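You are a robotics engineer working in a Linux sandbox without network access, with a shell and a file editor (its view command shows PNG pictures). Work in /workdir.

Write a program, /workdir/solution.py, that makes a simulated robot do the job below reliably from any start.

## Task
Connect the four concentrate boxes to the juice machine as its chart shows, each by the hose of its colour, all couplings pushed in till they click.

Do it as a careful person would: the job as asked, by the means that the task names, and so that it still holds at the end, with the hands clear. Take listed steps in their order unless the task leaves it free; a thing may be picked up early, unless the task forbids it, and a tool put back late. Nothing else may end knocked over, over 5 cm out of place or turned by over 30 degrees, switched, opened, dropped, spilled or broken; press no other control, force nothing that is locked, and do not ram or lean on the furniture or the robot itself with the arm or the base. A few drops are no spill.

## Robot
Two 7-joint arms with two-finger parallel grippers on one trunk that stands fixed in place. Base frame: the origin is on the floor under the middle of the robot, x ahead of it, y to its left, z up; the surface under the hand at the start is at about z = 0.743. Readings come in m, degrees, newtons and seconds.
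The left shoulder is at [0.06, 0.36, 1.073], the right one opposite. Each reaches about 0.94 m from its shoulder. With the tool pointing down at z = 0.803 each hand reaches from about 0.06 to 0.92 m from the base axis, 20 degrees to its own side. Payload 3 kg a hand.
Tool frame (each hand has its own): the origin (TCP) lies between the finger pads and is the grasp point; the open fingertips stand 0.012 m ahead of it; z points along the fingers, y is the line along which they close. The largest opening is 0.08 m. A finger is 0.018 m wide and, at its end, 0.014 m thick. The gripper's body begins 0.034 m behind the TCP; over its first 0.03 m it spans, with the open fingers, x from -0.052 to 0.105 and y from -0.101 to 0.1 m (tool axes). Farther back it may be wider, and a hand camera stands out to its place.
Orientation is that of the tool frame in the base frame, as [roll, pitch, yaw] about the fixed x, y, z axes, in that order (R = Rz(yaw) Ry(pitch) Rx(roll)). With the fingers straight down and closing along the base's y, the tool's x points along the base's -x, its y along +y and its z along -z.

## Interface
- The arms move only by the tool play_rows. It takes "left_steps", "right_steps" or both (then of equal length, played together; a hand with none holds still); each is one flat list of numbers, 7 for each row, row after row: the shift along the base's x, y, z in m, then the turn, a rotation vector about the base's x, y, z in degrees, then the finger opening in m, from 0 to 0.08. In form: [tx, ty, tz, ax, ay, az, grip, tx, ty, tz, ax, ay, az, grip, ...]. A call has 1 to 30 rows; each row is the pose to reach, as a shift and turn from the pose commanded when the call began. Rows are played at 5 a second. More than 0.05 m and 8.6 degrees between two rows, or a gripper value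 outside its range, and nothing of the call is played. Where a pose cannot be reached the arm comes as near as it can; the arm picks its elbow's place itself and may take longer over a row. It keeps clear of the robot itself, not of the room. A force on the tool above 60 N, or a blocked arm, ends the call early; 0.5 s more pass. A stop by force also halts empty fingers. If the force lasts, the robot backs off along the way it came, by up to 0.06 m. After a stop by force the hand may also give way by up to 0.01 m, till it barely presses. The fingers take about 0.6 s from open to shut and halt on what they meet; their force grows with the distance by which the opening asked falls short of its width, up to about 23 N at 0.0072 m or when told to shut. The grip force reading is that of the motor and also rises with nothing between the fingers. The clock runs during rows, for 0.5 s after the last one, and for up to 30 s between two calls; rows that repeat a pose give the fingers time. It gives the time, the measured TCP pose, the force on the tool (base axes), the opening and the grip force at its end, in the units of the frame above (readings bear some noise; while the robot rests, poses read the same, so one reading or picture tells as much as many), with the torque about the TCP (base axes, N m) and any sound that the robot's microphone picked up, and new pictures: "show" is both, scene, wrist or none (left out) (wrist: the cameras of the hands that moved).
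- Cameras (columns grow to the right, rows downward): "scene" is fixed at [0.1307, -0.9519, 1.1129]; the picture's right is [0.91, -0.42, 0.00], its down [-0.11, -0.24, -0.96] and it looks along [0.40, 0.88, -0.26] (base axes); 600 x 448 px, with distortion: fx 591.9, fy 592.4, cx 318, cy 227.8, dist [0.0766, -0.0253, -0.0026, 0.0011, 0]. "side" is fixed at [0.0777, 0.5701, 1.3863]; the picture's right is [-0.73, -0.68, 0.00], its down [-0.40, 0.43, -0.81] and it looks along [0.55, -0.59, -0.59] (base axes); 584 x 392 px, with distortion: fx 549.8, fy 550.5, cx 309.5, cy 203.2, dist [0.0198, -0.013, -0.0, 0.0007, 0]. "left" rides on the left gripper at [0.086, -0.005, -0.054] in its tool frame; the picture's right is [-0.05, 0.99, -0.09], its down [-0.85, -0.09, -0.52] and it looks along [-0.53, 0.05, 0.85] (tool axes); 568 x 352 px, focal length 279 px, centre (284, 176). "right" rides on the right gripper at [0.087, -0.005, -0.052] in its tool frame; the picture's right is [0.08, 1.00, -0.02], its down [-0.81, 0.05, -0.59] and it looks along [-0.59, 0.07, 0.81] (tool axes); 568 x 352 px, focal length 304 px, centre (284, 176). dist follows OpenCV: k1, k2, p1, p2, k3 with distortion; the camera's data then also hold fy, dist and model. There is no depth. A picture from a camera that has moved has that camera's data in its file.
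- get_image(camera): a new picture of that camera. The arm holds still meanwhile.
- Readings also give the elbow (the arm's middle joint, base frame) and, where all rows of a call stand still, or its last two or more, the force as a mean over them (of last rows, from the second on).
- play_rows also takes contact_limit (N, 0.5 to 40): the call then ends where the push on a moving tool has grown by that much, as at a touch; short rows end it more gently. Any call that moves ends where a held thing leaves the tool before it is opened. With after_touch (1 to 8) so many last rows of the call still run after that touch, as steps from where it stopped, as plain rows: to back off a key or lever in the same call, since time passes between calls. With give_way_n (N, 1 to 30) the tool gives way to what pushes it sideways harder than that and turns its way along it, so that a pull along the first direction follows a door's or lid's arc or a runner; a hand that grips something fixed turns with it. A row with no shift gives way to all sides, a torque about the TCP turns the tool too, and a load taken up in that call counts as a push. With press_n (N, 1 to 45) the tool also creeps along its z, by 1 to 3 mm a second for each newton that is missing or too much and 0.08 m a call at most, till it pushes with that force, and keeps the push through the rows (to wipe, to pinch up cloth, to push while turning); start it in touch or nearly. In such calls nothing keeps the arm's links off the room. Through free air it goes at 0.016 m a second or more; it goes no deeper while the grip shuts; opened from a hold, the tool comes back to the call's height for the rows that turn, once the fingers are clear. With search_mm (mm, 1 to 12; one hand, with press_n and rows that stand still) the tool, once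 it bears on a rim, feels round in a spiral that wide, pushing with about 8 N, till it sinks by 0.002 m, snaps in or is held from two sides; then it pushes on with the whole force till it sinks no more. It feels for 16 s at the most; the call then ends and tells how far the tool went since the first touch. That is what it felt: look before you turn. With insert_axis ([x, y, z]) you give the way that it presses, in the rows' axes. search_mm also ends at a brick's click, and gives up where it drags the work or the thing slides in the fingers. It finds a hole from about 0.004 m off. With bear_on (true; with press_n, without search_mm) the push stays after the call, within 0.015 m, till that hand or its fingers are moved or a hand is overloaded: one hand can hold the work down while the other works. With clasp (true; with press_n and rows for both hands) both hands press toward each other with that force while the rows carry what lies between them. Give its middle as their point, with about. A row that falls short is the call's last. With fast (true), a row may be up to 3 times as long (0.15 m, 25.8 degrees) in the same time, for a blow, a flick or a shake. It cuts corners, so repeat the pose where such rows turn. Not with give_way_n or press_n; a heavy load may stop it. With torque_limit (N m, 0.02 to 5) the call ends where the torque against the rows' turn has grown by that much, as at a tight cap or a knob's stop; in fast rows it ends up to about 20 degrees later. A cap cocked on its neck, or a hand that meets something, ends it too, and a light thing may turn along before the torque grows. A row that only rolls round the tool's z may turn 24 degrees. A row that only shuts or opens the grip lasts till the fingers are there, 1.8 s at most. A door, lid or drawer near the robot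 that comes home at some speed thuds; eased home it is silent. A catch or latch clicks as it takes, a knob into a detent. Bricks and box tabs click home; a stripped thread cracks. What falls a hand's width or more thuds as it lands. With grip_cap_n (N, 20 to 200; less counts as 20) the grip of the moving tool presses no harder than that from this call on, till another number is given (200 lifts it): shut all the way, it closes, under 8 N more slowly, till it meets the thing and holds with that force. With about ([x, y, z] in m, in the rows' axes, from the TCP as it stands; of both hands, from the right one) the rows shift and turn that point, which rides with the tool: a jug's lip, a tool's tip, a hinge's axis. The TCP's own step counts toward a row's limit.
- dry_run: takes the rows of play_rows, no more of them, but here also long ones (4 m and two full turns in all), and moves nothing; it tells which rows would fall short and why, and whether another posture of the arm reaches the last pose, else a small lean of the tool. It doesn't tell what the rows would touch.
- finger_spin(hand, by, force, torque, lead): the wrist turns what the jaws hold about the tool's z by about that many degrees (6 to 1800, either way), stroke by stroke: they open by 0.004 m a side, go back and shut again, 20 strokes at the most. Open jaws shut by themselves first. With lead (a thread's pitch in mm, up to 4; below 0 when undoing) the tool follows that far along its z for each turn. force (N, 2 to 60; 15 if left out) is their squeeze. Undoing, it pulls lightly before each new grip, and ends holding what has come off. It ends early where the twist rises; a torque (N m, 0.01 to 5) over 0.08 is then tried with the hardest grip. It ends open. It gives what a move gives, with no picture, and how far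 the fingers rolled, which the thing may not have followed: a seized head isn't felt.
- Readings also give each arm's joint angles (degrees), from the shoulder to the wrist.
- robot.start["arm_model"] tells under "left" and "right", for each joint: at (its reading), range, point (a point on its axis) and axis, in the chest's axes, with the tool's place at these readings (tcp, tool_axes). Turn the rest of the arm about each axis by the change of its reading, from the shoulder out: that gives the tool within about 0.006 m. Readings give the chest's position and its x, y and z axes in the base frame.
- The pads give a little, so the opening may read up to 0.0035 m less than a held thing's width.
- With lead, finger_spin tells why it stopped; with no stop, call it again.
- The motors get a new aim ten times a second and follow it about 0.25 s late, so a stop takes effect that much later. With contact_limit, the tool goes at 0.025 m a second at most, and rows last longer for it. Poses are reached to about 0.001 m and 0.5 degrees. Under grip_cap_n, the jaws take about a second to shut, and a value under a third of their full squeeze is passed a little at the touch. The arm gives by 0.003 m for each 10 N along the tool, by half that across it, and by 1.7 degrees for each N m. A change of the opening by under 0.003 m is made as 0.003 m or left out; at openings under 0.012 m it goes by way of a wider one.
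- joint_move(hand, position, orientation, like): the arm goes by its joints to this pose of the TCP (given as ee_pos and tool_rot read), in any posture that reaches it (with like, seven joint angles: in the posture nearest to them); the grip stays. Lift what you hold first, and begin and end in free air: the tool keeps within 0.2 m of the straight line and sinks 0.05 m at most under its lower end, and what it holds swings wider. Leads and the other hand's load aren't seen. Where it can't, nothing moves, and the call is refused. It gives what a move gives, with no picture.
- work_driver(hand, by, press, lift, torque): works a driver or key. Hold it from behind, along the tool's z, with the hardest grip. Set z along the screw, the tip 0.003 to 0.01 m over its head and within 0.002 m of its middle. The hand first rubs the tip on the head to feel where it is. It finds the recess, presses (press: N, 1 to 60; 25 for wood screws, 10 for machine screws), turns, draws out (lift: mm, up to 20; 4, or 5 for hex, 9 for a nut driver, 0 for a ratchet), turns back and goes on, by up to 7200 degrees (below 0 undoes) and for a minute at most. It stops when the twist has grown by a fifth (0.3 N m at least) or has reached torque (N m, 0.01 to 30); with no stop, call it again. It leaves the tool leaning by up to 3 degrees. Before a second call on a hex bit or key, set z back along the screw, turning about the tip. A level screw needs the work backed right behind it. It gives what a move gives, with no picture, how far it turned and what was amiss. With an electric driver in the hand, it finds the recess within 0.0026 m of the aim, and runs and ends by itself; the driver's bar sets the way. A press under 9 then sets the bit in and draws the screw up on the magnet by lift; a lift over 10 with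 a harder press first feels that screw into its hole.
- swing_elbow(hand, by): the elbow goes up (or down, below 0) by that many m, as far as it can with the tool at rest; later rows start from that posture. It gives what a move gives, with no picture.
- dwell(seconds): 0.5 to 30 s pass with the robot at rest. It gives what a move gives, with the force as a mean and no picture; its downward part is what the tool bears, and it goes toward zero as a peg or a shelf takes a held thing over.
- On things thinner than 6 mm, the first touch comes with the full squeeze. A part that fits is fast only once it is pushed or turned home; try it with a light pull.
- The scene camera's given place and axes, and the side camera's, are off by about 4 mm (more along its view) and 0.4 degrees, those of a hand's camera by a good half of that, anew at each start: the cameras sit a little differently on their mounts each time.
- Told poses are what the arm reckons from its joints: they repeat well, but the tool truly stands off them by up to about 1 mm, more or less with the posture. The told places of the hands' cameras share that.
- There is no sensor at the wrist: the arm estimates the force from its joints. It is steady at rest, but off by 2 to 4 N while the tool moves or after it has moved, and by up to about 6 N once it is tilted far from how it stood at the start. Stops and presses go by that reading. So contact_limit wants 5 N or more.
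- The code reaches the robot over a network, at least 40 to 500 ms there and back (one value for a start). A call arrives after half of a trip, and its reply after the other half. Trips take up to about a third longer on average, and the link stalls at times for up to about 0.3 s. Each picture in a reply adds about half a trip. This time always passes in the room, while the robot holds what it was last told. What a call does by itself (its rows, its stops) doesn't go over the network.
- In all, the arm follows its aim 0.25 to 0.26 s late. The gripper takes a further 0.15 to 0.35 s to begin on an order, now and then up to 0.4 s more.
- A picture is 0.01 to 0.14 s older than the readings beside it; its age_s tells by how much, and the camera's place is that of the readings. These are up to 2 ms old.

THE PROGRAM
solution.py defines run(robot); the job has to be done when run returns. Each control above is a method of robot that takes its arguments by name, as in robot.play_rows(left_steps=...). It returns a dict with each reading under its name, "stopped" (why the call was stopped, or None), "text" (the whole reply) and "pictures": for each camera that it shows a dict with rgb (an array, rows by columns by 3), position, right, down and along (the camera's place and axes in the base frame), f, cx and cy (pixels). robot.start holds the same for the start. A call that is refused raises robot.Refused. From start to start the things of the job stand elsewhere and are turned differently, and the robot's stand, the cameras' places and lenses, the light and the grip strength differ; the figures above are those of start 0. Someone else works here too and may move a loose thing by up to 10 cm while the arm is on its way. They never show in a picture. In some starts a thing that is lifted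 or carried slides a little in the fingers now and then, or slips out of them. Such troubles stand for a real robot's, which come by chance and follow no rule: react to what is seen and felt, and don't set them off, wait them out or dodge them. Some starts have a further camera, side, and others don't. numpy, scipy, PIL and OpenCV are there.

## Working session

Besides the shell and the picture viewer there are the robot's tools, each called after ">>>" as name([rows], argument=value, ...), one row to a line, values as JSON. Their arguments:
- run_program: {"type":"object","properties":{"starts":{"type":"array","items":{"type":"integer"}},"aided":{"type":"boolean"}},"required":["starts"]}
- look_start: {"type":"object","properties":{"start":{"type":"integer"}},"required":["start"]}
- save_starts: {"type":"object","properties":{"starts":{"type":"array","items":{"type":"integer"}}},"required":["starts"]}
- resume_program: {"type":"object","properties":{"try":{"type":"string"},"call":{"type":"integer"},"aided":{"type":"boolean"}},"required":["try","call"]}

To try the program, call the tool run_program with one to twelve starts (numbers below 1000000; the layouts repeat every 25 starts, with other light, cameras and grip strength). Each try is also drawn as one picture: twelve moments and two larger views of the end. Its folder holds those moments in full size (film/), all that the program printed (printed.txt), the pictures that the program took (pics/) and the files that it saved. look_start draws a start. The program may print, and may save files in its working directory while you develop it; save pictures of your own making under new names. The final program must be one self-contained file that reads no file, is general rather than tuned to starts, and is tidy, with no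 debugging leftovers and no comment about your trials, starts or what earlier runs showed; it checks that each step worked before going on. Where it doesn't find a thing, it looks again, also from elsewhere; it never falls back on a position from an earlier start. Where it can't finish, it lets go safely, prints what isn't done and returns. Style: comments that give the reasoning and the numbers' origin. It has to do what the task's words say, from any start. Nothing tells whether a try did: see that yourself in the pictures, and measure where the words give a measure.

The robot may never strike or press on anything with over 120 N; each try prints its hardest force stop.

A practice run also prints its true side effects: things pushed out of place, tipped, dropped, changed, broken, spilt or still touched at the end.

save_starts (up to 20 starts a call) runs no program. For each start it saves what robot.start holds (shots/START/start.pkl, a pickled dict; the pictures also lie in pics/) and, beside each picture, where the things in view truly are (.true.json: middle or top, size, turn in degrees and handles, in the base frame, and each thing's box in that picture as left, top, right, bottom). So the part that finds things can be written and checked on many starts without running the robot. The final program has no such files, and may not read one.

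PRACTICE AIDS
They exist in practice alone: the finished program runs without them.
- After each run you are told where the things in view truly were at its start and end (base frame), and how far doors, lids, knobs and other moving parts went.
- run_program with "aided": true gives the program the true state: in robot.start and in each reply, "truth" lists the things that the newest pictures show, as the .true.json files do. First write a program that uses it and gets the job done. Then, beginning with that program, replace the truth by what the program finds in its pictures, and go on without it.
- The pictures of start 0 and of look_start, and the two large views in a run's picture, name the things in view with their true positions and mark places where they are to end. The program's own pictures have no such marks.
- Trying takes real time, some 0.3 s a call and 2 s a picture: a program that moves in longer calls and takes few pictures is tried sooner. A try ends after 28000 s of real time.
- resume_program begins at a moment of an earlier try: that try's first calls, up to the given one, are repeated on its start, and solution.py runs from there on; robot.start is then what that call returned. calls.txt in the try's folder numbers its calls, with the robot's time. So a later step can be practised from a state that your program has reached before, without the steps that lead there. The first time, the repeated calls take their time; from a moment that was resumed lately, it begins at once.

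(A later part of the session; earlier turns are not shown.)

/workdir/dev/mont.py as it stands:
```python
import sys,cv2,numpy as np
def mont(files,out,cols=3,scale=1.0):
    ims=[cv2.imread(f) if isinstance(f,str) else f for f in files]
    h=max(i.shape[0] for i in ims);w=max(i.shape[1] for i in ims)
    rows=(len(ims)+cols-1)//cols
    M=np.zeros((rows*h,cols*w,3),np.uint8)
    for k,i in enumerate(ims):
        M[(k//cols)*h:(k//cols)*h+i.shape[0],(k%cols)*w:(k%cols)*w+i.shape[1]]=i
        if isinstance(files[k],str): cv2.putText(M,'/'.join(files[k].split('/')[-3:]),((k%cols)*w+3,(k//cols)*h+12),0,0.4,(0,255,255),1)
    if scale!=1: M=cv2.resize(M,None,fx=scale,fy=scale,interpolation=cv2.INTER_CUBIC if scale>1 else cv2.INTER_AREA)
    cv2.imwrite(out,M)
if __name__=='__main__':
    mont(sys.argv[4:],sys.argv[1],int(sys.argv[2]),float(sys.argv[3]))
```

View /workdir/view/a.png

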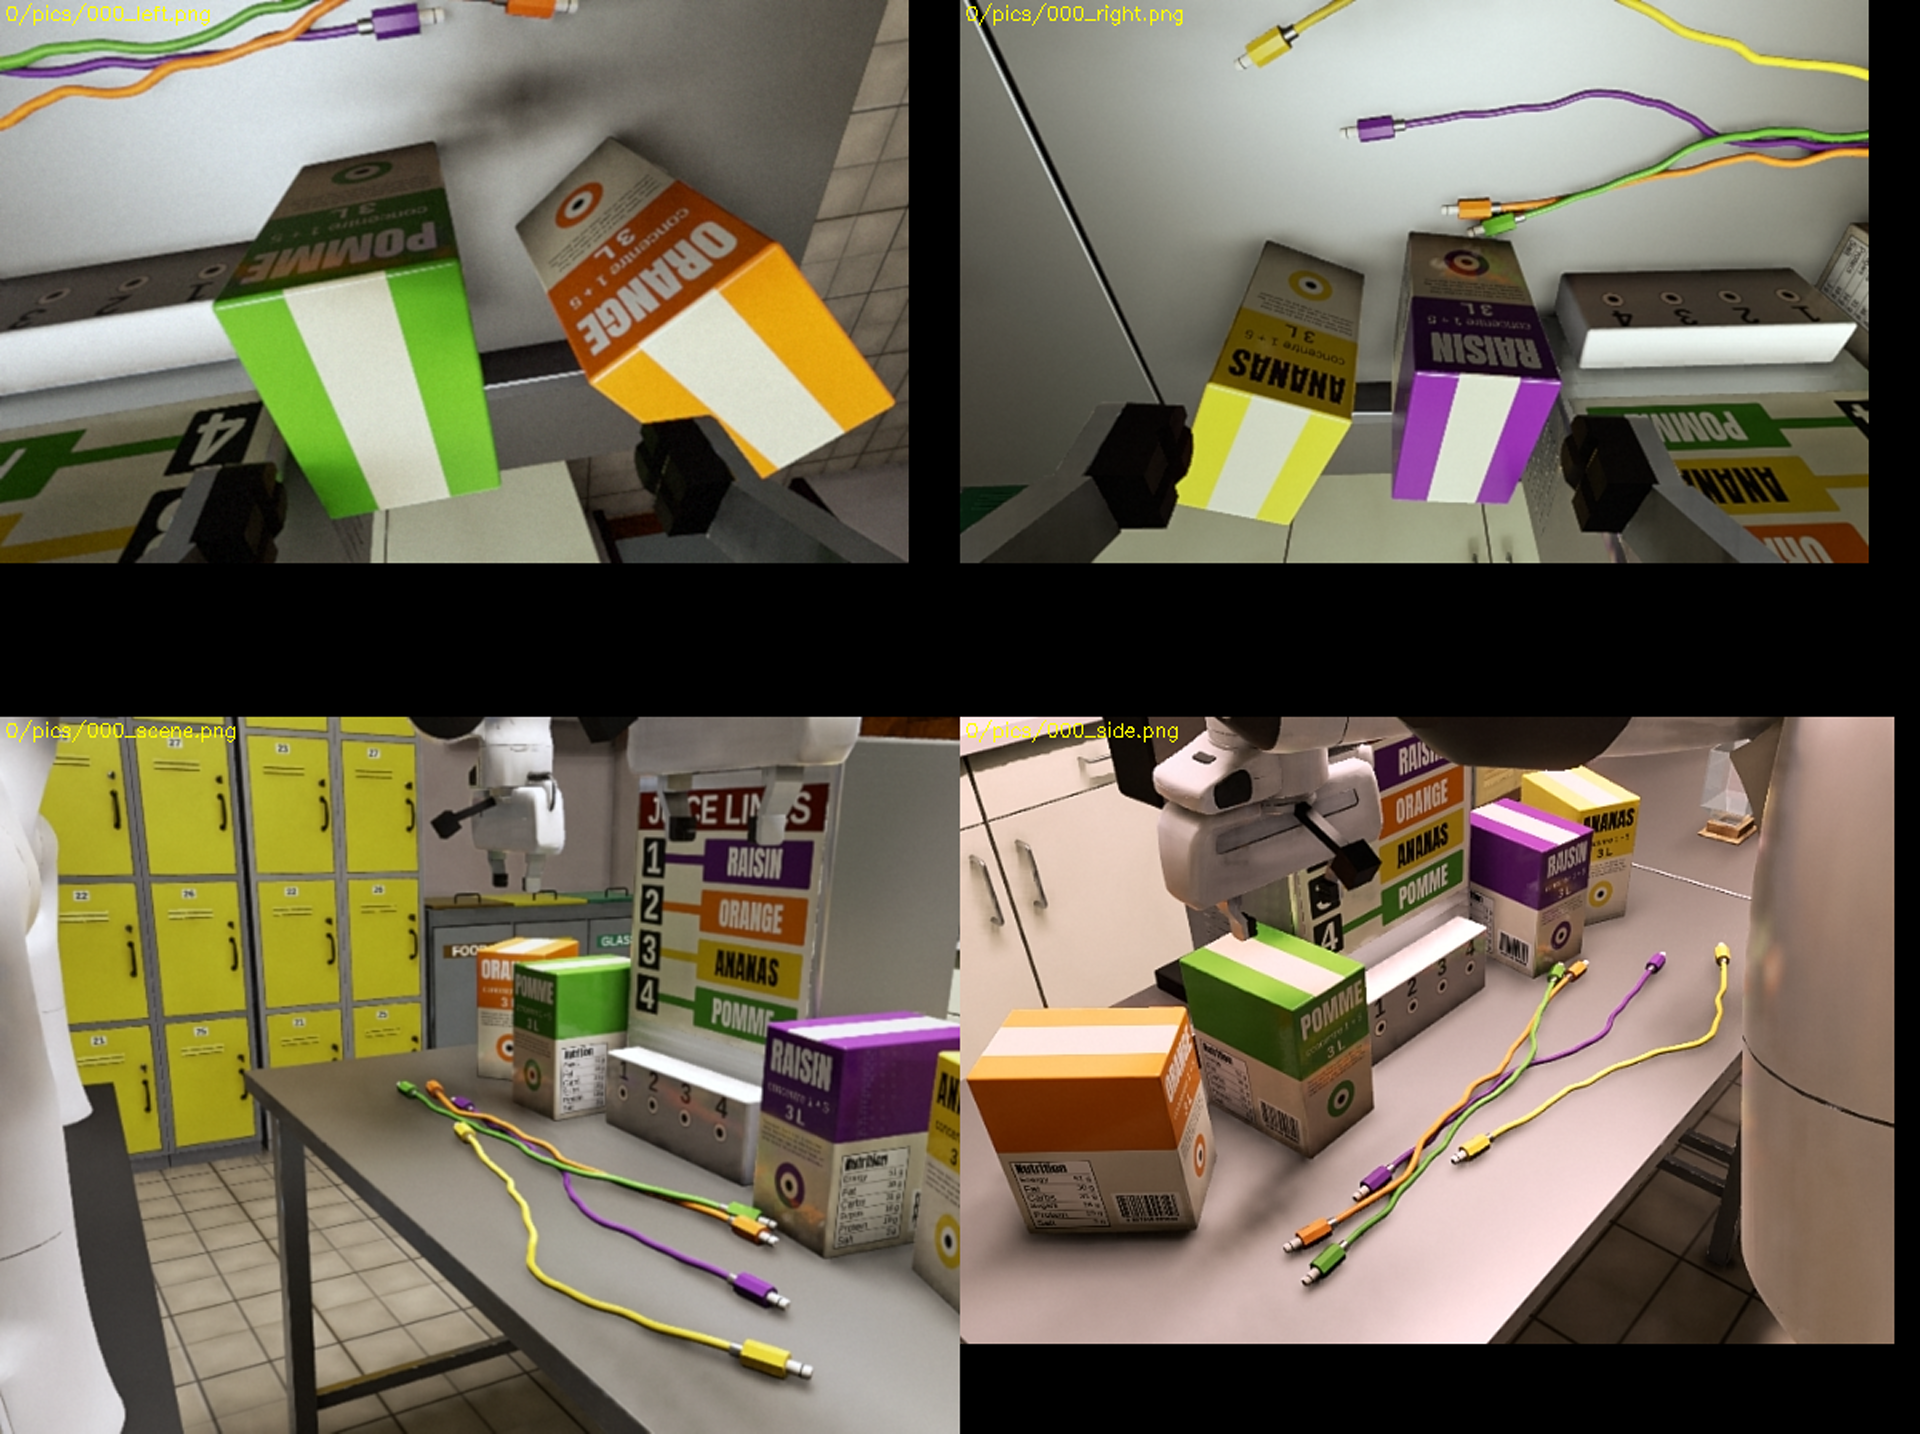

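View /workdir/view/b.png

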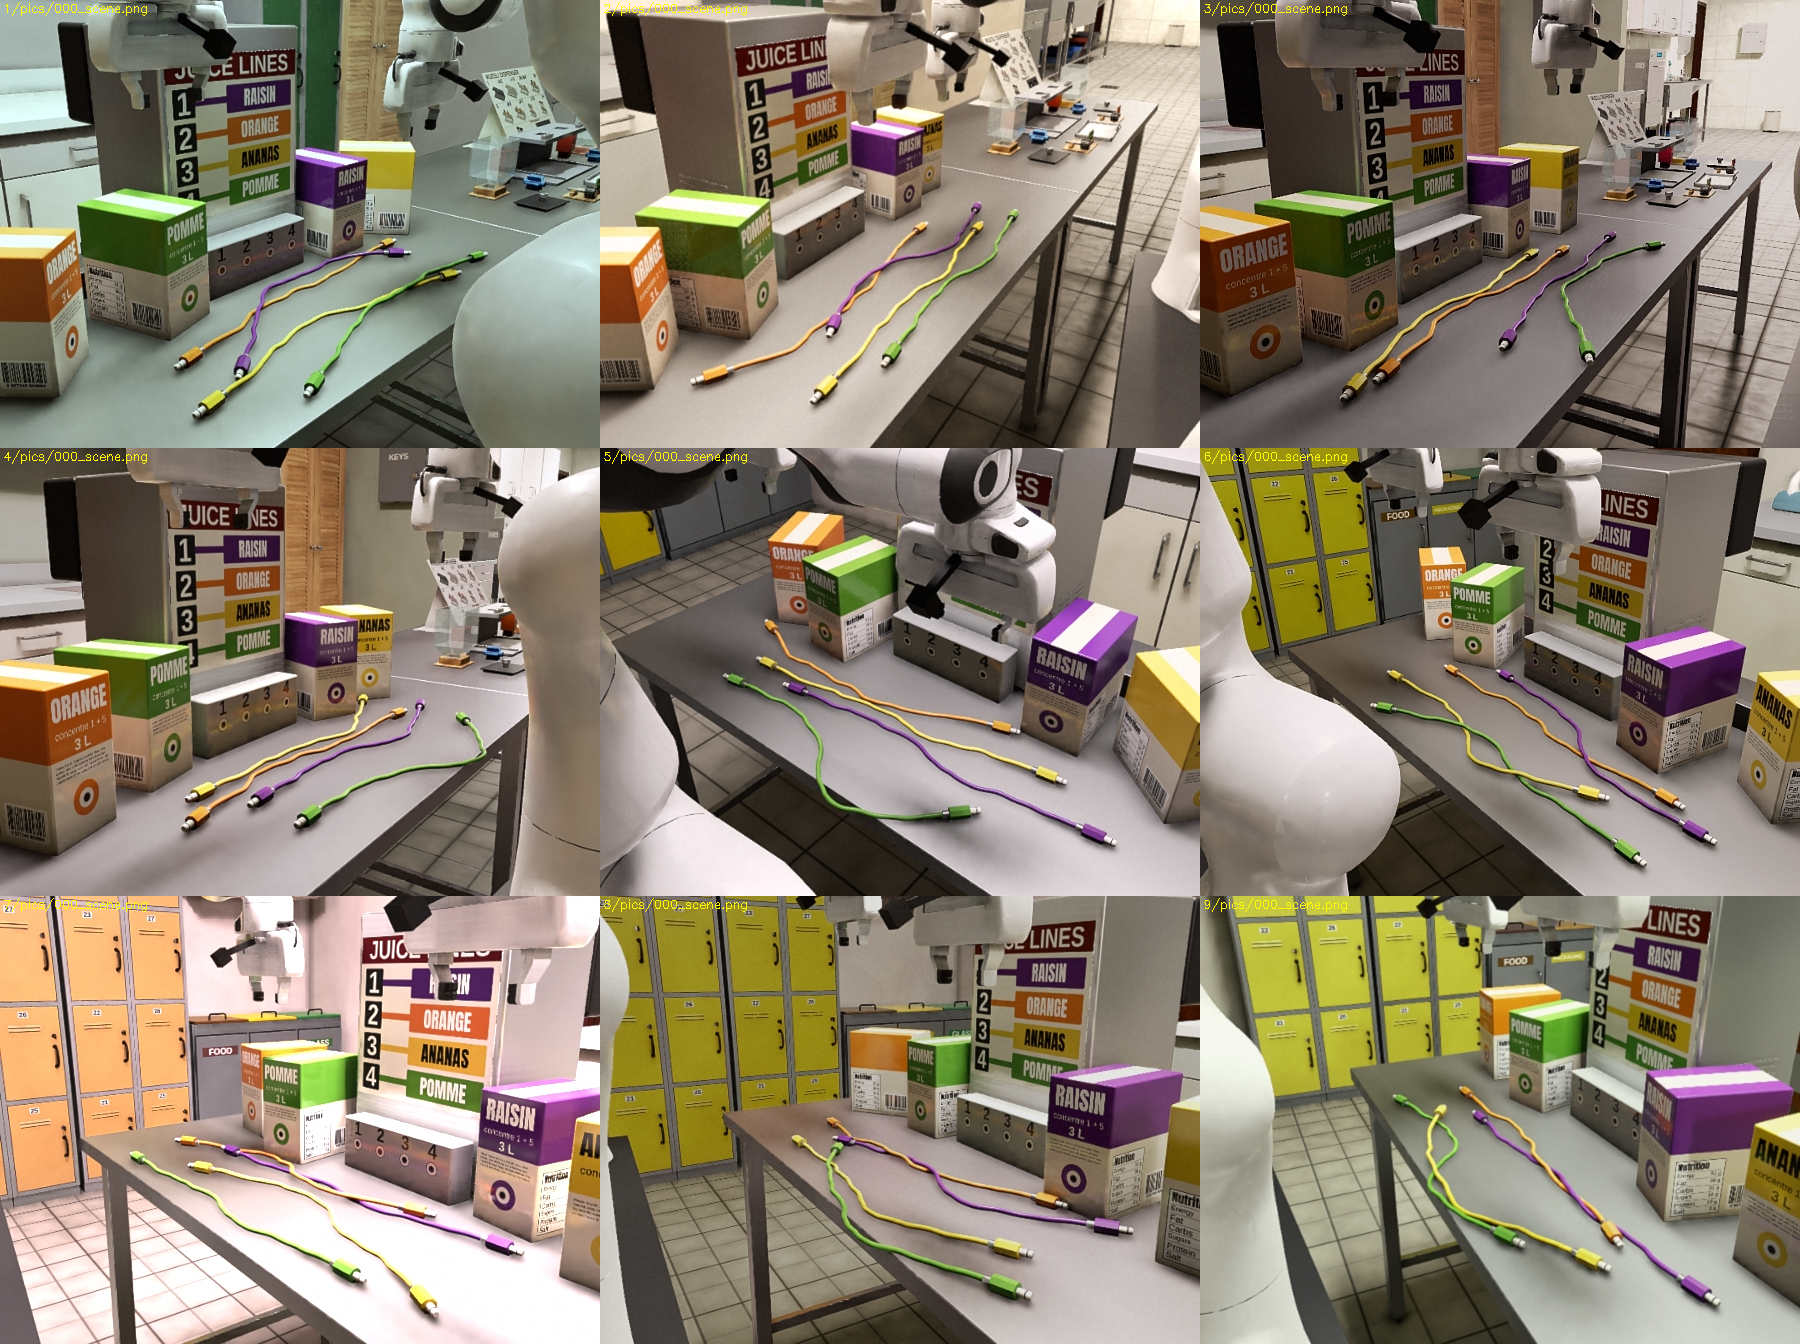

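View /workdir/view/c.png

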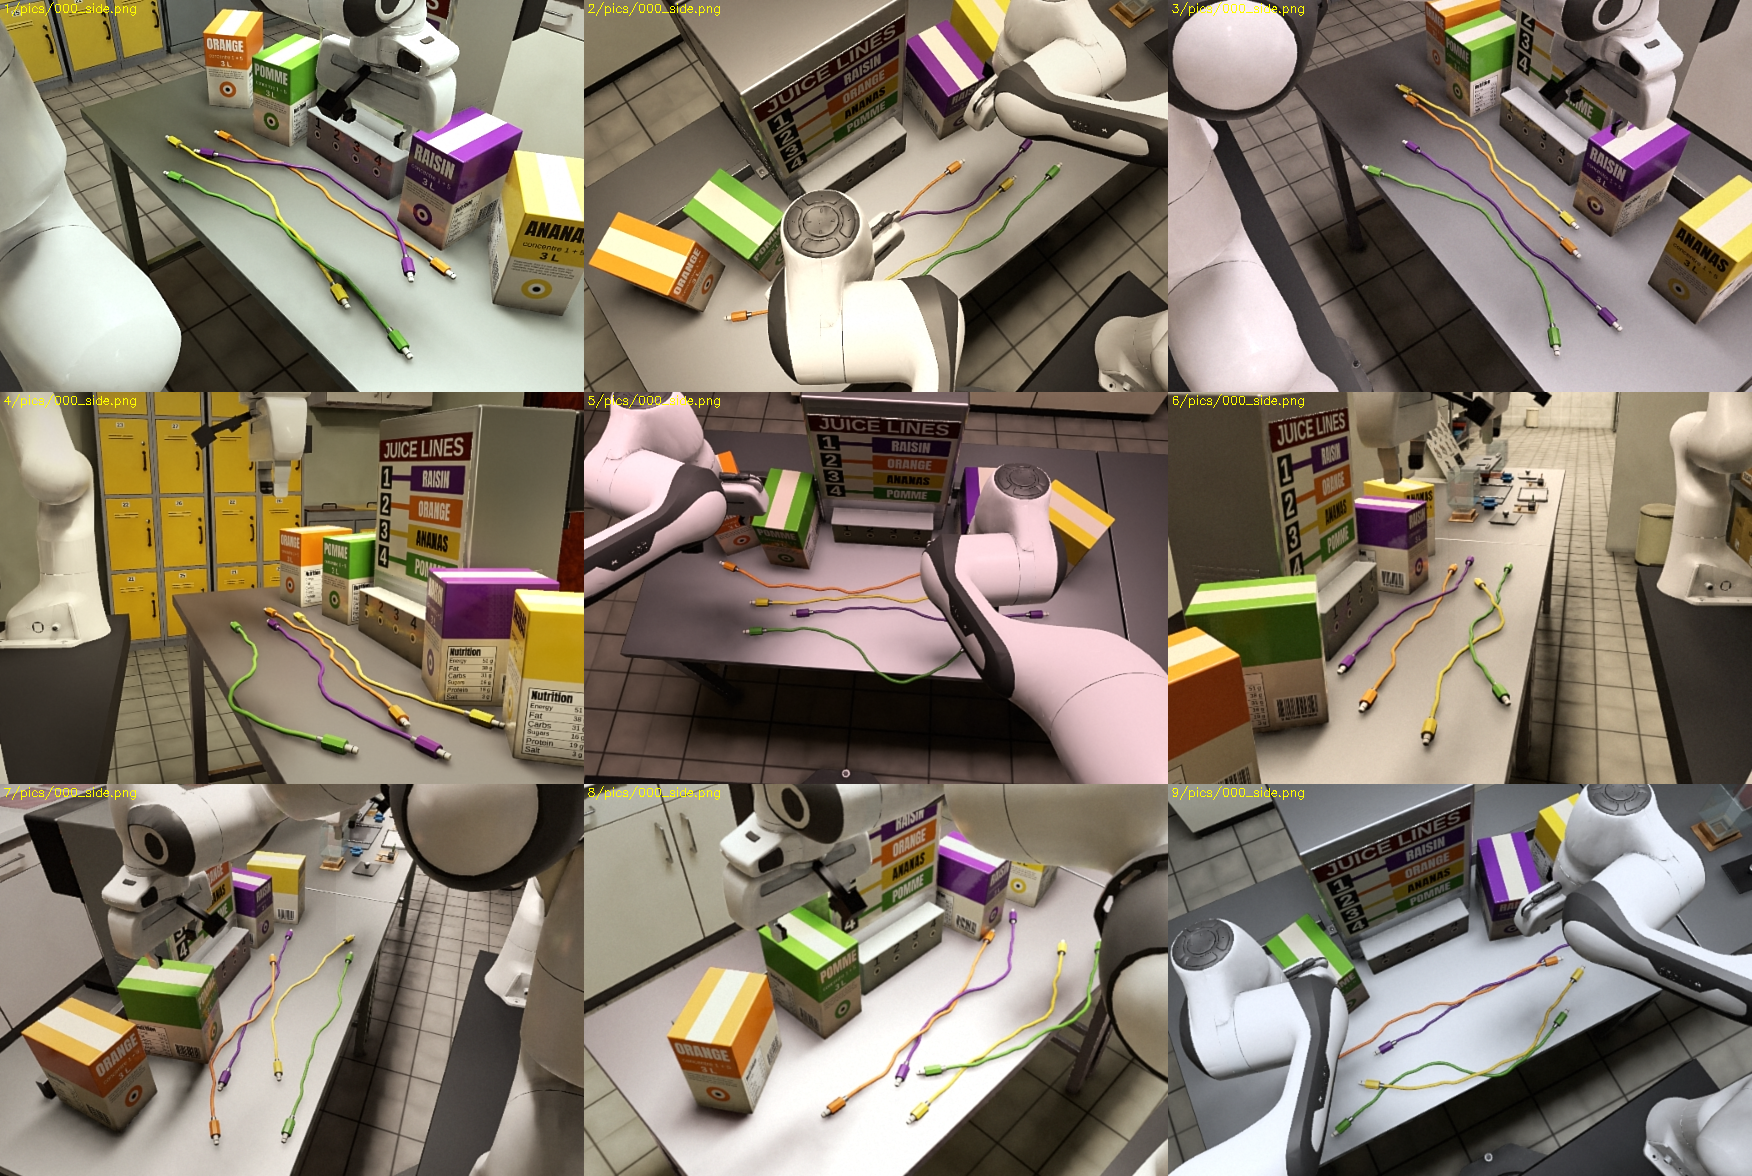

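```bash
cd /workdir && cat > dev/stats.py <<'E'
import json,glob,pickle,sys
import numpy as np
def truth(s):
    T={}
    for f in glob.glob(f'shots/{s}/pics/*.true.json'):
        for t in json.load(open(f))['things']:
            T[(t['name'],tuple(t.get('centre',t.get('top',()))))]=t
    return [T[k] for k in sorted(T)]
if __name__=='__main__':
  for s in sorted(int(x.split('/')[1]) for x in glob.glob('shots/*')):
    T=truth(s)
    d=pickle.load(open(f'shots/{s}/start.pkl','rb'))
    print('==',s,d['left_ee_pos'],d['left_tool_rot'],d['right_ee_pos'],d['right_tool_rot'],d['chest position'],[(c,p['f'],p['rgb'].shape) for c,p in d['pictures'].items() if c in('left','right')])
    for t in T:
        if 'hose' in t['name']: continue
        print('  ',t['name'][:18].ljust(18),t.get('centre'),t.get('size'),t.get('yaw'),t.get('tilt'),t.get('foot_top_z'))
E
python3 dev/stats.py
```

```text
== 0 [0.6458, 0.1646, 1.0387] [-180.0, 0.0, 180.0] [0.5407, -0.397, 1.1074] [-180.0, 0.0, 180.0] [0.0, 0.0002, 1.073] [('right', 304.0, (352, 568, 3)), ('left', 279.3, (352, 568, 3))]
   apple concentrate  [0.732, 0.131, 0.838] [0.105, 0.16, 0.19] -83.0 0 [0.743, 0.933]
   grape concentrate  [0.778, -0.325, 0.838] [0.105, 0.16, 0.19] -93.0 0 [0.743, 0.933]
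   green coupling     [0.525, 0.256, 0.752] [0.018, 0.018, 0.056] 174.0 90 [0.743, 0.761]
   green coupling     [0.679, -0.29, 0.753] [0.018, 0.018, 0.056] -64.0 86 [0.742, 0.763]
   orange concentrate [0.746, 0.329, 0.838] [0.105, 0.16, 0.19] -46.0 0 [0.743, 0.933]
   orange coupling    [0.561, 0.244, 0.752] [0.018, 0.018, 0.056] -8.0 90 [0.742, 0.762]
   orange coupling    [0.664, -0.317, 0.752] [0.018, 0.018, 0.056] 162.0 90 [0.743, 0.761]
   pineapple concentr [0.806, -0.492, 0.838] [0.105, 0.16, 0.19] -111.0 0 [0.743, 0.933]
   purple coupling    [0.568, 0.156, 0.752] [0.018, 0.018, 0.056] 156.0 90 [0.743, 0.761]
   purple coupling    [0.595, -0.411, 0.752] [0.018, 0.018, 0.056] -177.0 90 [0.743, 0.761]
   yellow coupling    [0.529, 0.051, 0.752] [0.018, 0.018, 0.056] 172.0 90 [0.743, 0.761]
   yellow coupling    [0.538, -0.494, 0.752] [0.018, 0.018, 0.056] -150.0 90 [0.743, 0.761]
== 1 [0.6753, 0.1139, 1.094] [-180.0, 0.0, 180.0] [0.5272, -0.3155, 1.0139] [180.0, 0.0, -179.9] [0.0, 0.0001, 1.0729] [('right', 294.8, (352, 568, 3)), ('left', 307.5, (352, 568, 3))]
   apple concentrate  [0.773, 0.094, 0.83] [0.105, 0.16, 0.19] -80.0 0 [0.735, 0.925]
   grape concentrate  [0.751, -0.346, 0.83] [0.105, 0.16, 0.19] -96.0 0 [0.735, 0.925]
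   green coupling     [0.446, 0.101, 0.744] [0.018, 0.018, 0.056] 176.0 90 [0.735, 0.753]
   green coupling     [0.451, -0.461, 0.744] [0.018, 0.018, 0.056] -18.0 90 [0.735, 0.753]
   orange concentrate [0.785, 0.311, 0.83] [0.105, 0.16, 0.19] -55.0 0 [0.735, 0.925]
   orange coupling    [0.618, 0.156, 0.744] [0.018, 0.018, 0.056] 161.0 90 [0.735, 0.753]
   orange coupling    [0.626, -0.416, 0.744] [0.018, 0.018, 0.056] 111.0 90 [0.735, 0.753]
   pineapple concentr [0.72, -0.512, 0.83] [0.105, 0.16, 0.19] -57.0 0 [0.735, 0.925]
   purple coupling    [0.546, 0.128, 0.744] [0.018, 0.018, 0.056] -58.0 90 [0.735, 0.753]
   purple coupling    [0.583, -0.38, 0.744] [0.018, 0.018, 0.056] -134.0 87 [0.734, 0.755]
   yellow coupling    [0.456, -0.342, 0.744] [0.018, 0.018, 0.056] 141.0 90 [0.735, 0.753]
   yellow coupling    [0.521, 0.213, 0.744] [0.018, 0.018, 0.056] 1.0 90 [0.735, 0.753]
== 2 [0.4849, -0.013, 1.0931] [-180.0, 0.0, 180.0] [0.5402, -0.4322, 1.0342] [-180.0, 0.0, 180.0] [0.0002, -0.0, 1.0729] [('right', 289.0, (352, 568, 3)), ('left', 278.2, (352, 568, 3))]
   apple concentrate  [0.758, 0.029, 0.83] [0.105, 0.16, 0.19] -79.0 0 [0.735, 0.925]
   grape concentrate  [0.721, -0.494, 0.83] [0.105, 0.16, 0.19] -102.0 0 [0.735, 0.925]
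   green coupling     [0.421, -0.552, 0.744] [0.018, 0.018, 0.056] 169.0 90 [0.735, 0.753]
   green coupling     [0.46, 0.016, 0.744] [0.018, 0.018, 0.056] 98.0 90 [0.735, 0.753]
   orange coupling    [0.583, -0.4, 0.744] [0.018, 0.018, 0.056] 33.0 90 [0.735, 0.753]
   orange coupling    [0.659, 0.157, 0.744] [0.018, 0.018, 0.056] 7.0 90 [0.735, 0.753]
   pineapple concentr [0.728, -0.643, 0.83] [0.105, 0.16, 0.19] -106.0 0 [0.735, 0.925]
   purple coupling    [0.508, -0.56, 0.744] [0.018, 0.018, 0.056] -170.0 90 [0.735, 0.753]
   purple coupling    [0.571, -0.011, 0.745] [0.018, 0.018, 0.056] -78.0 89 [0.735, 0.754]
   yellow coupling    [0.474, -0.454, 0.744] [0.018, 0.018, 0.056] 167.0 90 [0.735, 0.753]
   yellow coupling    [0.509, 0.117, 0.744] [0.018, 0.018, 0.056] 141.0 90 [0.735, 0.753]
== 3 [0.6237, 0.1838, 1.0766] [180.0, 0.0, 179.9] [0.6141, -0.3338, 1.0735] [-180.0, 0.0, 180.0] [-0.0001, -0.0001, 1.0729] [('right', 276.6, (352, 568, 3)), ('left', 262.6, (352, 568, 3))]
   apple concentrate  [0.747, 0.147, 0.836] [0.105, 0.16, 0.19] -86.0 0 [0.741, 0.931]
   grape concentrate  [0.778, -0.309, 0.836] [0.105, 0.16, 0.19] -85.0 0 [0.741, 0.931]
   green coupling     [0.388, 0.042, 0.75] [0.018, 0.018, 0.056] 119.0 90 [0.741, 0.759]
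   green coupling     [0.47, -0.48, 0.75] [0.018, 0.018, 0.056] -22.0 90 [0.741, 0.759]
   orange concentrate [0.777, 0.295, 0.836] [0.105, 0.16, 0.19] -91.0 0 [0.741, 0.931]
   orange coupling    [0.577, 0.219, 0.75] [0.018, 0.018, 0.056] -175.0 90 [0.741, 0.759]
   orange coupling    [0.616, -0.347, 0.75] [0.018, 0.018, 0.056] 136.0 90 [0.741, 0.759]
   pineapple concentr [0.77, -0.527, 0.836] [0.105, 0.16, 0.19] -86.0 0 [0.741, 0.931]
   purple coupling    [0.496, 0.066, 0.75] [0.018, 0.018, 0.056] 146.0 90 [0.741, 0.759]
   purple coupling    [0.574, -0.499, 0.75] [0.018, 0.018, 0.056] 159.0 90 [0.741, 0.759]
   yellow coupling    [0.583, 0.268, 0.75] [0.018, 0.018, 0.056] -175.0 90 [0.741, 0.759]
   yellow coupling    [0.659, -0.293, 0.75] [0.018, 0.018, 0.056] 167.0 90 [0.741, 0.759]
== 4 [0.5015, 0.349, 1.1083] [180.0, 0.0, 180.0] [0.4066, -0.0564, 1.061] [-180.0, 0.0, -180.0] [0.0001, -0.0001, 1.0731] [('right', 257.5, (352, 568, 3)), ('left', 273.3, (352, 568, 3))]
   apple concentrate  [0.705, 0.347, 0.836] [0.105, 0.16, 0.19] -72.0 0 [0.741, 0.931]
   grape concentrate  [0.727, -0.109, 0.836] [0.105, 0.16, 0.19] -104.0 0 [0.741, 0.931]
   green coupling     [0.396, 0.297, 0.75] [0.018, 0.018, 0.056] -152.0 90 [0.741, 0.759]
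   green coupling     [0.451, -0.224, 0.75] [0.018, 0.018, 0.056] -132.0 90 [0.741, 0.759]
   orange concentrate [0.641, 0.52, 0.836] [0.105, 0.16, 0.19] -71.0 0 [0.741, 0.931]
   orange coupling    [0.493, 0.393, 0.75] [0.018, 0.018, 0.056] -169.0 90 [0.741, 0.759]
   orange coupling    [0.56, -0.172, 0.75] [0.018, 0.018, 0.056] 150.0 90 [0.741, 0.759]
   purple coupling    [0.479, 0.295, 0.75] [0.018, 0.018, 0.056] -175.0 90 [0.741, 0.759]
   purple coupling    [0.561, -0.259, 0.75] [0.018, 0.018, 0.056] -155.0 90 [0.741, 0.759]
   yellow coupling    [0.549, 0.338, 0.75] [0.018, 0.018, 0.056] -164.0 90 [0.741, 0.759]
   yellow coupling    [0.669, -0.209, 0.75] [0.018, 0.018, 0.056] -149.0 90 [0.741, 0.759]
== 5 [0.5861, 0.1678, 1.108] [180.0, 0.0, 180.0] [0.5188, -0.3007, 1.0486] [-179.9, 0.1, 179.9] [0.0002, 0.0, 1.0731] [('right', 308.0, (352, 568, 3)), ('left', 250.1, (352, 568, 3))]
   apple concentrate  [0.752, 0.106, 0.841] [0.105, 0.16, 0.19] -97.0 0 [0.746, 0.936]
   grape concentrate  [0.78, -0.359, 0.841] [0.105, 0.16, 0.19] -90.0 0 [0.746, 0.936]
   green coupling     [0.485, -0.332, 0.755] [0.018, 0.018, 0.056] -131.0 90 [0.746, 0.764]
   green coupling     [0.495, 0.175, 0.755] [0.018, 0.018, 0.056] -158.0 90 [0.746, 0.764]
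   orange concentrate [0.791, 0.267, 0.841] [0.105, 0.16, 0.19] -66.0 0 [0.746, 0.936]
   orange coupling    [0.665, 0.269, 0.755] [0.018, 0.018, 0.056] -8.0 90 [0.746, 0.764]
   orange coupling    [0.682, -0.286, 0.755] [0.018, 0.018, 0.056] 17.0 90 [0.746, 0.764]
   pineapple concentr [0.741, -0.541, 0.841] [0.105, 0.16, 0.19] -41.0 0 [0.746, 0.936]
   purple coupling    [0.545, 0.069, 0.755] [0.018, 0.018, 0.056] 166.0 90 [0.746, 0.764]
   purple coupling    [0.566, -0.5, 0.755] [0.018, 0.018, 0.056] 129.0 90 [0.746, 0.764]
   yellow coupling    [0.569, 0.172, 0.755] [0.018, 0.018, 0.056] 12.0 90 [0.746, 0.764]
   yellow coupling    [0.628, -0.397, 0.755] [0.018, 0.018, 0.056] 179.0 90 [0.746, 0.764]
== 6 [0.5381, 0.2365, 1.1064] [179.9, 0.1, 180.0] [0.4946, -0.1657, 1.1001] [-180.0, 0.0, -180.0] [0.0, -0.0, 1.0731] [('right', 280.5, (352, 568, 3)), ('left', 305.3, (352, 568, 3))]
   apple concentrate  [0.746, 0.27, 0.839] [0.105, 0.16, 0.19] -64.0 0 [0.744, 0.934]
   grape concentrate  [0.746, -0.248, 0.839] [0.105, 0.16, 0.19] -99.0 0 [0.744, 0.934]
   green coupling     [0.419, 0.172, 0.753] [0.018, 0.018, 0.056] -14.0 90 [0.744, 0.762]
   green coupling     [0.481, -0.381, 0.753] [0.018, 0.018, 0.056] 148.0 90 [0.744, 0.762]
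   orange concentrate [0.753, 0.471, 0.839] [0.105, 0.16, 0.19] -29.0 0 [0.744, 0.934]
   orange coupling    [0.613, -0.343, 0.753] [0.018, 0.018, 0.056] 145.0 90 [0.744, 0.762]
   orange coupling    [0.613, 0.229, 0.753] [0.018, 0.018, 0.056] 172.0 90 [0.744, 0.762]
   purple coupling    [0.584, -0.413, 0.753] [0.018, 0.018, 0.056] 11.0 90 [0.744, 0.762]
   purple coupling    [0.686, 0.137, 0.753] [0.018, 0.018, 0.056] -180.0 90 [0.744, 0.762]
   yellow coupling    [0.505, 0.281, 0.753] [0.018, 0.018, 0.056] -16.0 90 [0.744, 0.762]
   yellow coupling    [0.532, -0.263, 0.754] [0.018, 0.018, 0.056] -63.0 88 [0.743, 0.764]
== 7 [0.6427, 0.2329, 1.0418] [180.0, 0.0, -179.9] [0.5645, -0.3718, 1.0703] [-180.0, 0.0, 179.9] [0.0001, 0.0, 1.0731] [('right', 258.7, (352, 568, 3)), ('left', 290.7, (352, 568, 3))]
   apple concentrate  [0.713, 0.198, 0.835] [0.105, 0.16, 0.19] -75.0 0 [0.74, 0.93]
   grape concentrate  [0.83, -0.254, 0.835] [0.105, 0.16, 0.19] -90.0 0 [0.74, 0.93]
   green coupling     [0.396, 0.293, 0.75] [0.018, 0.018, 0.056] 91.0 90 [0.74, 0.759]
   green coupling     [0.488, -0.271, 0.75] [0.018, 0.018, 0.056] 173.0 90 [0.74, 0.759]
   orange concentrate [0.751, 0.382, 0.835] [0.105, 0.16, 0.19] -91.0 0 [0.74, 0.93]
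   orange coupling    [0.514, 0.356, 0.75] [0.018, 0.018, 0.056] -136.0 90 [0.74, 0.759]
   orange coupling    [0.679, -0.166, 0.75] [0.018, 0.018, 0.056] -60.0 88 [0.74, 0.76]
   pineapple concentr [0.795, -0.415, 0.835] [0.105, 0.16, 0.19] -77.0 0 [0.74, 0.93]
   purple coupling    [0.565, 0.25, 0.75] [0.018, 0.018, 0.056] 107.0 90 [0.74, 0.759]
   purple coupling    [0.698, -0.306, 0.75] [0.018, 0.018, 0.056] -129.0 90 [0.74, 0.759]
   yellow coupling    [0.478, 0.179, 0.75] [0.018, 0.018, 0.056] -153.0 90 [0.74, 0.759]
   yellow coupling    [0.524, -0.363, 0.75] [0.018, 0.018, 0.056] 163.0 90 [0.74, 0.759]
== 8 [0.593, 0.3404, 1.1259] [-180.0, 0.0, 180.0] [0.5198, -0.1743, 1.0675] [-180.0, 0.0, -180.0] [0.0001, -0.0001, 1.0729] [('right', 292.2, (352, 568, 3)), ('left', 294.3, (352, 568, 3))]
   apple concentrate  [0.767, 0.237, 0.835] [0.105, 0.16, 0.19] -85.0 0 [0.74, 0.93]
   grape concentrate  [0.76, -0.205, 0.835] [0.105, 0.16, 0.19] -81.0 0 [0.74, 0.93]
   green coupling     [0.468, -0.35, 0.749] [0.018, 0.018, 0.056] -162.0 90 [0.74, 0.758]
   green coupling     [0.488, 0.187, 0.749] [0.018, 0.018, 0.056] -123.0 88 [0.739, 0.76]
   orange concentrate [0.726, 0.445, 0.835] [0.105, 0.16, 0.19] -144.0 0 [0.74, 0.93]
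   orange coupling    [0.548, 0.366, 0.749] [0.018, 0.018, 0.056] 10.0 90 [0.74, 0.758]
   orange coupling    [0.664, -0.19, 0.749] [0.018, 0.018, 0.056] -170.0 90 [0.74, 0.758]
   pineapple concentr [0.737, -0.433, 0.835] [0.105, 0.16, 0.19] -165.0 0 [0.74, 0.93]
   purple coupling    [0.519, 0.232, 0.749] [0.018, 0.018, 0.056] 58.0 90 [0.74, 0.758]
   purple coupling    [0.675, -0.292, 0.749] [0.018, 0.018, 0.056] -143.0 90 [0.74, 0.758]
   yellow coupling    [0.441, 0.268, 0.749] [0.018, 0.018, 0.056] 175.0 90 [0.74, 0.758]
   yellow coupling    [0.525, -0.282, 0.749] [0.018, 0.018, 0.056] -162.0 90 [0.74, 0.758]
== 9 [0.5929, 0.196, 1.0643] [180.0, 0.0, 180.0] [0.4895, -0.2778, 1.1177] [-180.0, 0.0, -179.9] [0.0002, 0.0001, 1.0729] [('right', 259.7, (352, 568, 3)), ('left', 274.9, (352, 568, 3))]
   apple concentrate  [0.735, 0.124, 0.841] [0.105, 0.16, 0.19] -80.0 0 [0.746, 0.936]
   grape concentrate  [0.7, -0.326, 0.841] [0.105, 0.16, 0.19] -109.0 0 [0.746, 0.936]
   green coupling     [0.396, -0.285, 0.755] [0.018, 0.018, 0.056] -161.0 90 [0.746, 0.764]
   green coupling     [0.441, 0.246, 0.755] [0.018, 0.018, 0.056] -142.0 90 [0.746, 0.764]
   orange concentrate [0.76, 0.313, 0.841] [0.105, 0.16, 0.19] -100.0 0 [0.746, 0.936]
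   orange coupling    [0.52, -0.347, 0.755] [0.018, 0.018, 0.056] -103.0 88 [0.745, 0.765]
   orange coupling    [0.576, 0.22, 0.755] [0.018, 0.018, 0.056] 171.0 90 [0.746, 0.764]
   pineapple concentr [0.703, -0.508, 0.841] [0.105, 0.16, 0.19] -92.0 0 [0.746, 0.936]
   purple coupling    [0.536, -0.483, 0.755] [0.018, 0.018, 0.056] -174.0 90 [0.745, 0.765]
   purple coupling    [0.542, 0.088, 0.755] [0.018, 0.018, 0.056] 45.0 90 [0.746, 0.764]
   yellow coupling    [0.462, -0.379, 0.755] [0.018, 0.018, 0.056] -162.0 90 [0.746, 0.764]
   yellow coupling    [0.487, 0.151, 0.755] [0.018, 0.018, 0.056] -127.0 89 [0.745, 0.765]
== 10 [0.5464, 0.3379, 1.0722] [180.0, -0.1, -180.0] [0.5078, -0.1353, 1.0851] [-180.0, 0.0, -180.0] [-0.0001, -0.0, 1.073] [('right', 269.8, (352, 568, 3)), ('left', 295.6, (352, 568, 3))]
   apple concentrate  [0.724, 0.262, 0.83] [0.105, 0.16, 0.19] -88.0 0 [0.735, 0.925]
   grape concentrate  [0.765, -0.178, 0.83] [0.105, 0.16, 0.19] -71.0 0 [0.735, 0.925]
   green coupling     [0.423, 0.242, 0.744] [0.018, 0.018, 0.056] 167.0 90 [0.735, 0.753]
   green coupling     [0.512, -0.317, 0.744] [0.018, 0.018, 0.056] -170.0 90 [0.735, 0.753]
   orange concentrate [0.738, 0.445, 0.83] [0.105, 0.16, 0.19] -98.0 0 [0.735, 0.925]
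   orange coupling    [0.619, -0.181, 0.744] [0.018, 0.018, 0.056] -21.0 90 [0.735, 0.753]
   orange coupling    [0.632, 0.387, 0.744] [0.018, 0.018, 0.056] -23.0 90 [0.735, 0.753]
   pineapple concentr [0.705, -0.342, 0.83] [0.105, 0.16, 0.19] -72.0 0 [0.735, 0.925]
   purple coupling    [0.526, 0.363, 0.744] [0.018, 0.018, 0.056] -171.0 90 [0.735, 0.753]
   purple coupling    [0.534, -0.193, 0.744] [0.018, 0.018, 0.056] 178.0 90 [0.735, 0.753]
   yellow coupling    [0.451, -0.228, 0.745] [0.018, 0.018, 0.056] -66.0 86 [0.734, 0.756]
   yellow coupling    [0.467, 0.337, 0.744] [0.018, 0.018, 0.056] 145.0 90 [0.735, 0.753]
== 11 [0.5284, 0.1746, 1.0954] [180.0, -0.1, 179.9] [0.6104, -0.3404, 1.1197] [180.0, 0.0, 180.0] [-0.0003, 0.0001, 1.073] [('right', 286.3, (352, 568, 3)), ('left', 260.4, (352, 568, 3))]
   apple concentrate  [0.804, 0.18, 0.841] [0.105, 0.16, 0.19] -72.0 0 [0.746, 0.936]
   grape concentrate  [0.848, -0.239, 0.841] [0.105, 0.16, 0.19] -90.0 0 [0.746, 0.936]
   green coupling     [0.526, -0.407, 0.755] [0.018, 0.018, 0.056] -153.0 90 [0.746, 0.764]
   green coupling     [0.542, 0.124, 0.755] [0.018, 0.018, 0.056] -28.0 90 [0.746, 0.764]
   orange concentrate [0.787, 0.34, 0.841] [0.105, 0.16, 0.19] -95.0 0 [0.746, 0.936]
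   orange coupling    [0.618, 0.298, 0.755] [0.018, 0.018, 0.056] 171.0 90 [0.746, 0.764]
   orange coupling    [0.697, -0.268, 0.755] [0.018, 0.018, 0.056] 169.0 90 [0.746, 0.764]
   pineapple concentr [0.825, -0.446, 0.841] [0.105, 0.16, 0.19] -81.0 0 [0.746, 0.936]
   purple coupling    [0.611, 0.172, 0.755] [0.018, 0.018, 0.056] 32.0 90 [0.746, 0.764]
   purple coupling    [0.627, -0.399, 0.755] [0.018, 0.018, 0.056] 97.0 90 [0.746, 0.764]
   yellow coupling    [0.519, 0.315, 0.755] [0.018, 0.018, 0.056] 180.0 90 [0.746, 0.764]
   yellow coupling    [0.597, -0.25, 0.755] [0.018, 0.018, 0.056] -176.0 90 [0.746, 0.764]
== 12 [0.5216, 0.2237, 1.1223] [180.0, 0.0, -180.0] [0.5798, -0.3671, 1.071] [-180.0, 0.0, 180.0] [-0.0, -0.0, 1.0731] [('right', 262.1, (352, 568, 3)), ('left', 309.3, (352, 568, 3))]
   apple concentrate  [0.766, 0.183, 0.832] [0.105, 0.16, 0.19] -88.0 0 [0.737, 0.927]
   grape concentrate  [0.726, -0.343, 0.832] [0.105, 0.16, 0.19] -92.0 0 [0.737, 0.927]
   green coupling     [0.374, -0.408, 0.746] [0.018, 0.018, 0.056] -174.0 90 [0.737, 0.755]
   green coupling     [0.454, 0.139, 0.747] [0.018, 0.018, 0.056] -83.0 87 [0.736, 0.757]
   orange concentrate [0.753, 0.357, 0.832] [0.105, 0.16, 0.19] -108.0 0 [0.737, 0.927]
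   orange coupling    [0.534, -0.259, 0.746] [0.018, 0.018, 0.056] 12.0 90 [0.737, 0.755]
   orange coupling    [0.589, 0.299, 0.746] [0.018, 0.018, 0.056] -175.0 90 [0.737, 0.755]
   pineapple concentr [0.678, -0.489, 0.832] [0.105, 0.16, 0.19] -78.0 0 [0.737, 0.927]
   purple coupling    [0.542, -0.413, 0.746] [0.018, 0.018, 0.056] 124.0 90 [0.737, 0.755]
   purple coupling    [0.661, 0.121, 0.746] [0.018, 0.018, 0.056] -173.0 90 [0.737, 0.755]
   yellow coupling    [0.489, 0.225, 0.746] [0.018, 0.018, 0.056] -111.0 90 [0.737, 0.755]
   yellow coupling    [0.6, -0.293, 0.753] [0.018, 0.018, 0.056] -28.0 87 [0.742, 0.764]
```

>>> look_start(start=8)

```text
clock: 0.0
left_ee_pos: [0.593, 0.3404, 1.1259]
left_tool_rot: [-180.0, 0.0, 180.0]
left_force: [0.0, 0.0, 0.0]
left_torque: [0.0, 0.0, 0.0]
left_finger_gap: 0.0801
left_grasp_force: 0.1
left_joint angles: [2.6, -4.5, -0.5, 115.7, 0.0, 68.8, 2.1]
left_elbow: [0.117, 0.3579, 1.3949]
right_ee_pos: [0.5198, -0.1743, 1.0675]
right_tool_rot: [-180.0, 0.0, -180.0]
right_force: [0.0, 0.0, 0.0]
right_torque: [0.0, 0.0, 0.0]
right_finger_gap: 0.0801
right_grasp_force: 0.2
right_joint angles: [16.4, -8.5, 5.4, 128.9, 0.9, 59.6, 21.2]
right_elbow: [0.0911, -0.343, 1.3981]
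chest position: [0.0001, -0.0001, 1.0729]
chest axes: [[1.0, 0.0001, 0.0], [-0.0001, 1.0, 0.0], [0.0, 0.0, 1.0]]
pictures: runs/002_start8/pics/000_scene.png, runs/002_start8/pics/000_right.png, runs/002_start8/pics/000_left.png, runs/002_start8/pics/000_side.png
```

```bash
cd /workdir && python3 dev/mont.py view/a.png 2 1.6 shots/8/pics/*.png; cat shots/0/pics/000_right.true.json | head -c 3000; ls pics
```

```text
{"time_s": 0.0, "things": [{"name": "orange hose", "centre": [0.6, -0.038, 0.75], "corners": [[0.557, 0.218, 0.752], [0.661, -0.291, 0.752], [0.661, -0.291, 0.752], [0.557, 0.218, 0.752]], "top_z": 0.756, "box": [338, 92, 568, 132]}, {"name": "orange coupling", "centre": [0.561, 0.244, 0.752], "size": [0.018, 0.018, 0.056], "yaw": -8.0, "tilt": 90, "foot_top_z": [0.742, 0.762]}, {"name": "orange coupling", "centre": [0.664, -0.317, 0.752], "size": [0.018, 0.018, 0.056], "yaw": 162.0, "tilt": 90, "foot_top_z": [0.743, 0.761], "box": [301, 123, 338, 137]}, {"name": "green hose", "centre": [0.582, -0.024, 0.75], "corners": [[0.528, 0.23, 0.752], [0.668, -0.267, 0.754], [0.668, -0.267, 0.754], [0.528, 0.23, 0.752]], "top_z": 0.755, "box": [352, 79, 568, 137]}, {"name": "green coupling", "centre": [0.525, 0.256, 0.752], "size": [0.018, 0.018, 0.056], "yaw": 174.0, "tilt": 90, "foot_top_z": [0.743, 0.761]}, {"name": "green coupling", "centre": [0.679, -0.29, 0.753], "size": [0.018, 0.018, 0.056], "yaw": -64.0, "tilt": 86, "foot_top_z": [0.742, 0.763], "box": [317, 131, 354, 148]}, {"name": "purple hose", "centre": [0.574, -0.129, 0.747], "corners": [[0.589, -0.386, 0.752], [0.589, -0.386, 0.752], [0.57, 0.13, 0.752], [0.57, 0.13, 0.752]], "top_z": 0.752, "box": [278, 55, 568, 94]}, {"name": "purple coupling", "centre": [0.568, 0.156, 0.752], "size": [0.018, 0.018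, 0.056], "yaw": 156.0, "tilt": 90, "foot_top_z": [0.743, 0.761]}, {"name": "purple coupling", "centre": [0.595, -0.411, 0.752], "size": [0.018, 0.018, 0.056], "yaw": -177.0, "tilt": 90, "foot_top_z": [0.743, 0.761], "box": [237, 71, 279, 89]}, {"name": "yellow hose", "centre": [0.495, -0.228, 0.747], "corners": [[0.524, -0.472, 0.752], [0.524, -0.472, 0.752], [0.526, 0.026, 0.752], [0.526, 0.026, 0.752]], "top_z": 0.752, "box": [208, 0, 568, 50]}, {"name": "yellow coupling", "centre": [0.529, 0.051, 0.752], "size": [0.018, 0.018, 0.056], "yaw": 172.0, "tilt": 90, "foot_top_z": [0.743, 0.761]}, {"name": "yellow coupling", "centre": [0.538, -0.494, 0.752], "size": [0.018, 0.018, 0.056], "yaw": -150.0, "tilt": 90, "foot_top_z": [0.743, 0.761], "box": [171, 15, 212, 45]}, {"name": "apple concentrate box", "centre": [0.732, 0.131, 0.838], "size": [0.105, 0.16, 0.19], "yaw": -83.0, "tilt": 0, "foot_top_z": [0.743, 0.933], "box": [534, 139, 568, 232]}, {"name": "orange concentrate box", "centre": [0.746, 0.329, 0.838], "size": [0.105, 0.16, 0.19], "yaw": -46.0, "tilt": 0, "foot_top_z": [0.743, 0.933]}, {"name": "grape concentrate box", "centre": [0.778, -0.325, 0.838], "size": [0.105, 0.16, 0.19], "yaw": -93.0, "tilt": 0, "foot_top_z": [0.743, 0.933], "box": [270, 144, 377, 315]}, {"name": "pineapple concentrate box", "centre": [0.806, -0.492, 0.838], "size": [0.105, 0.16, 0.19], "yaw": -111.0, "tilt": 0, "foot_top_z": [0.743, 0.933], "box": [135, 150, 253, 328]}]}
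```

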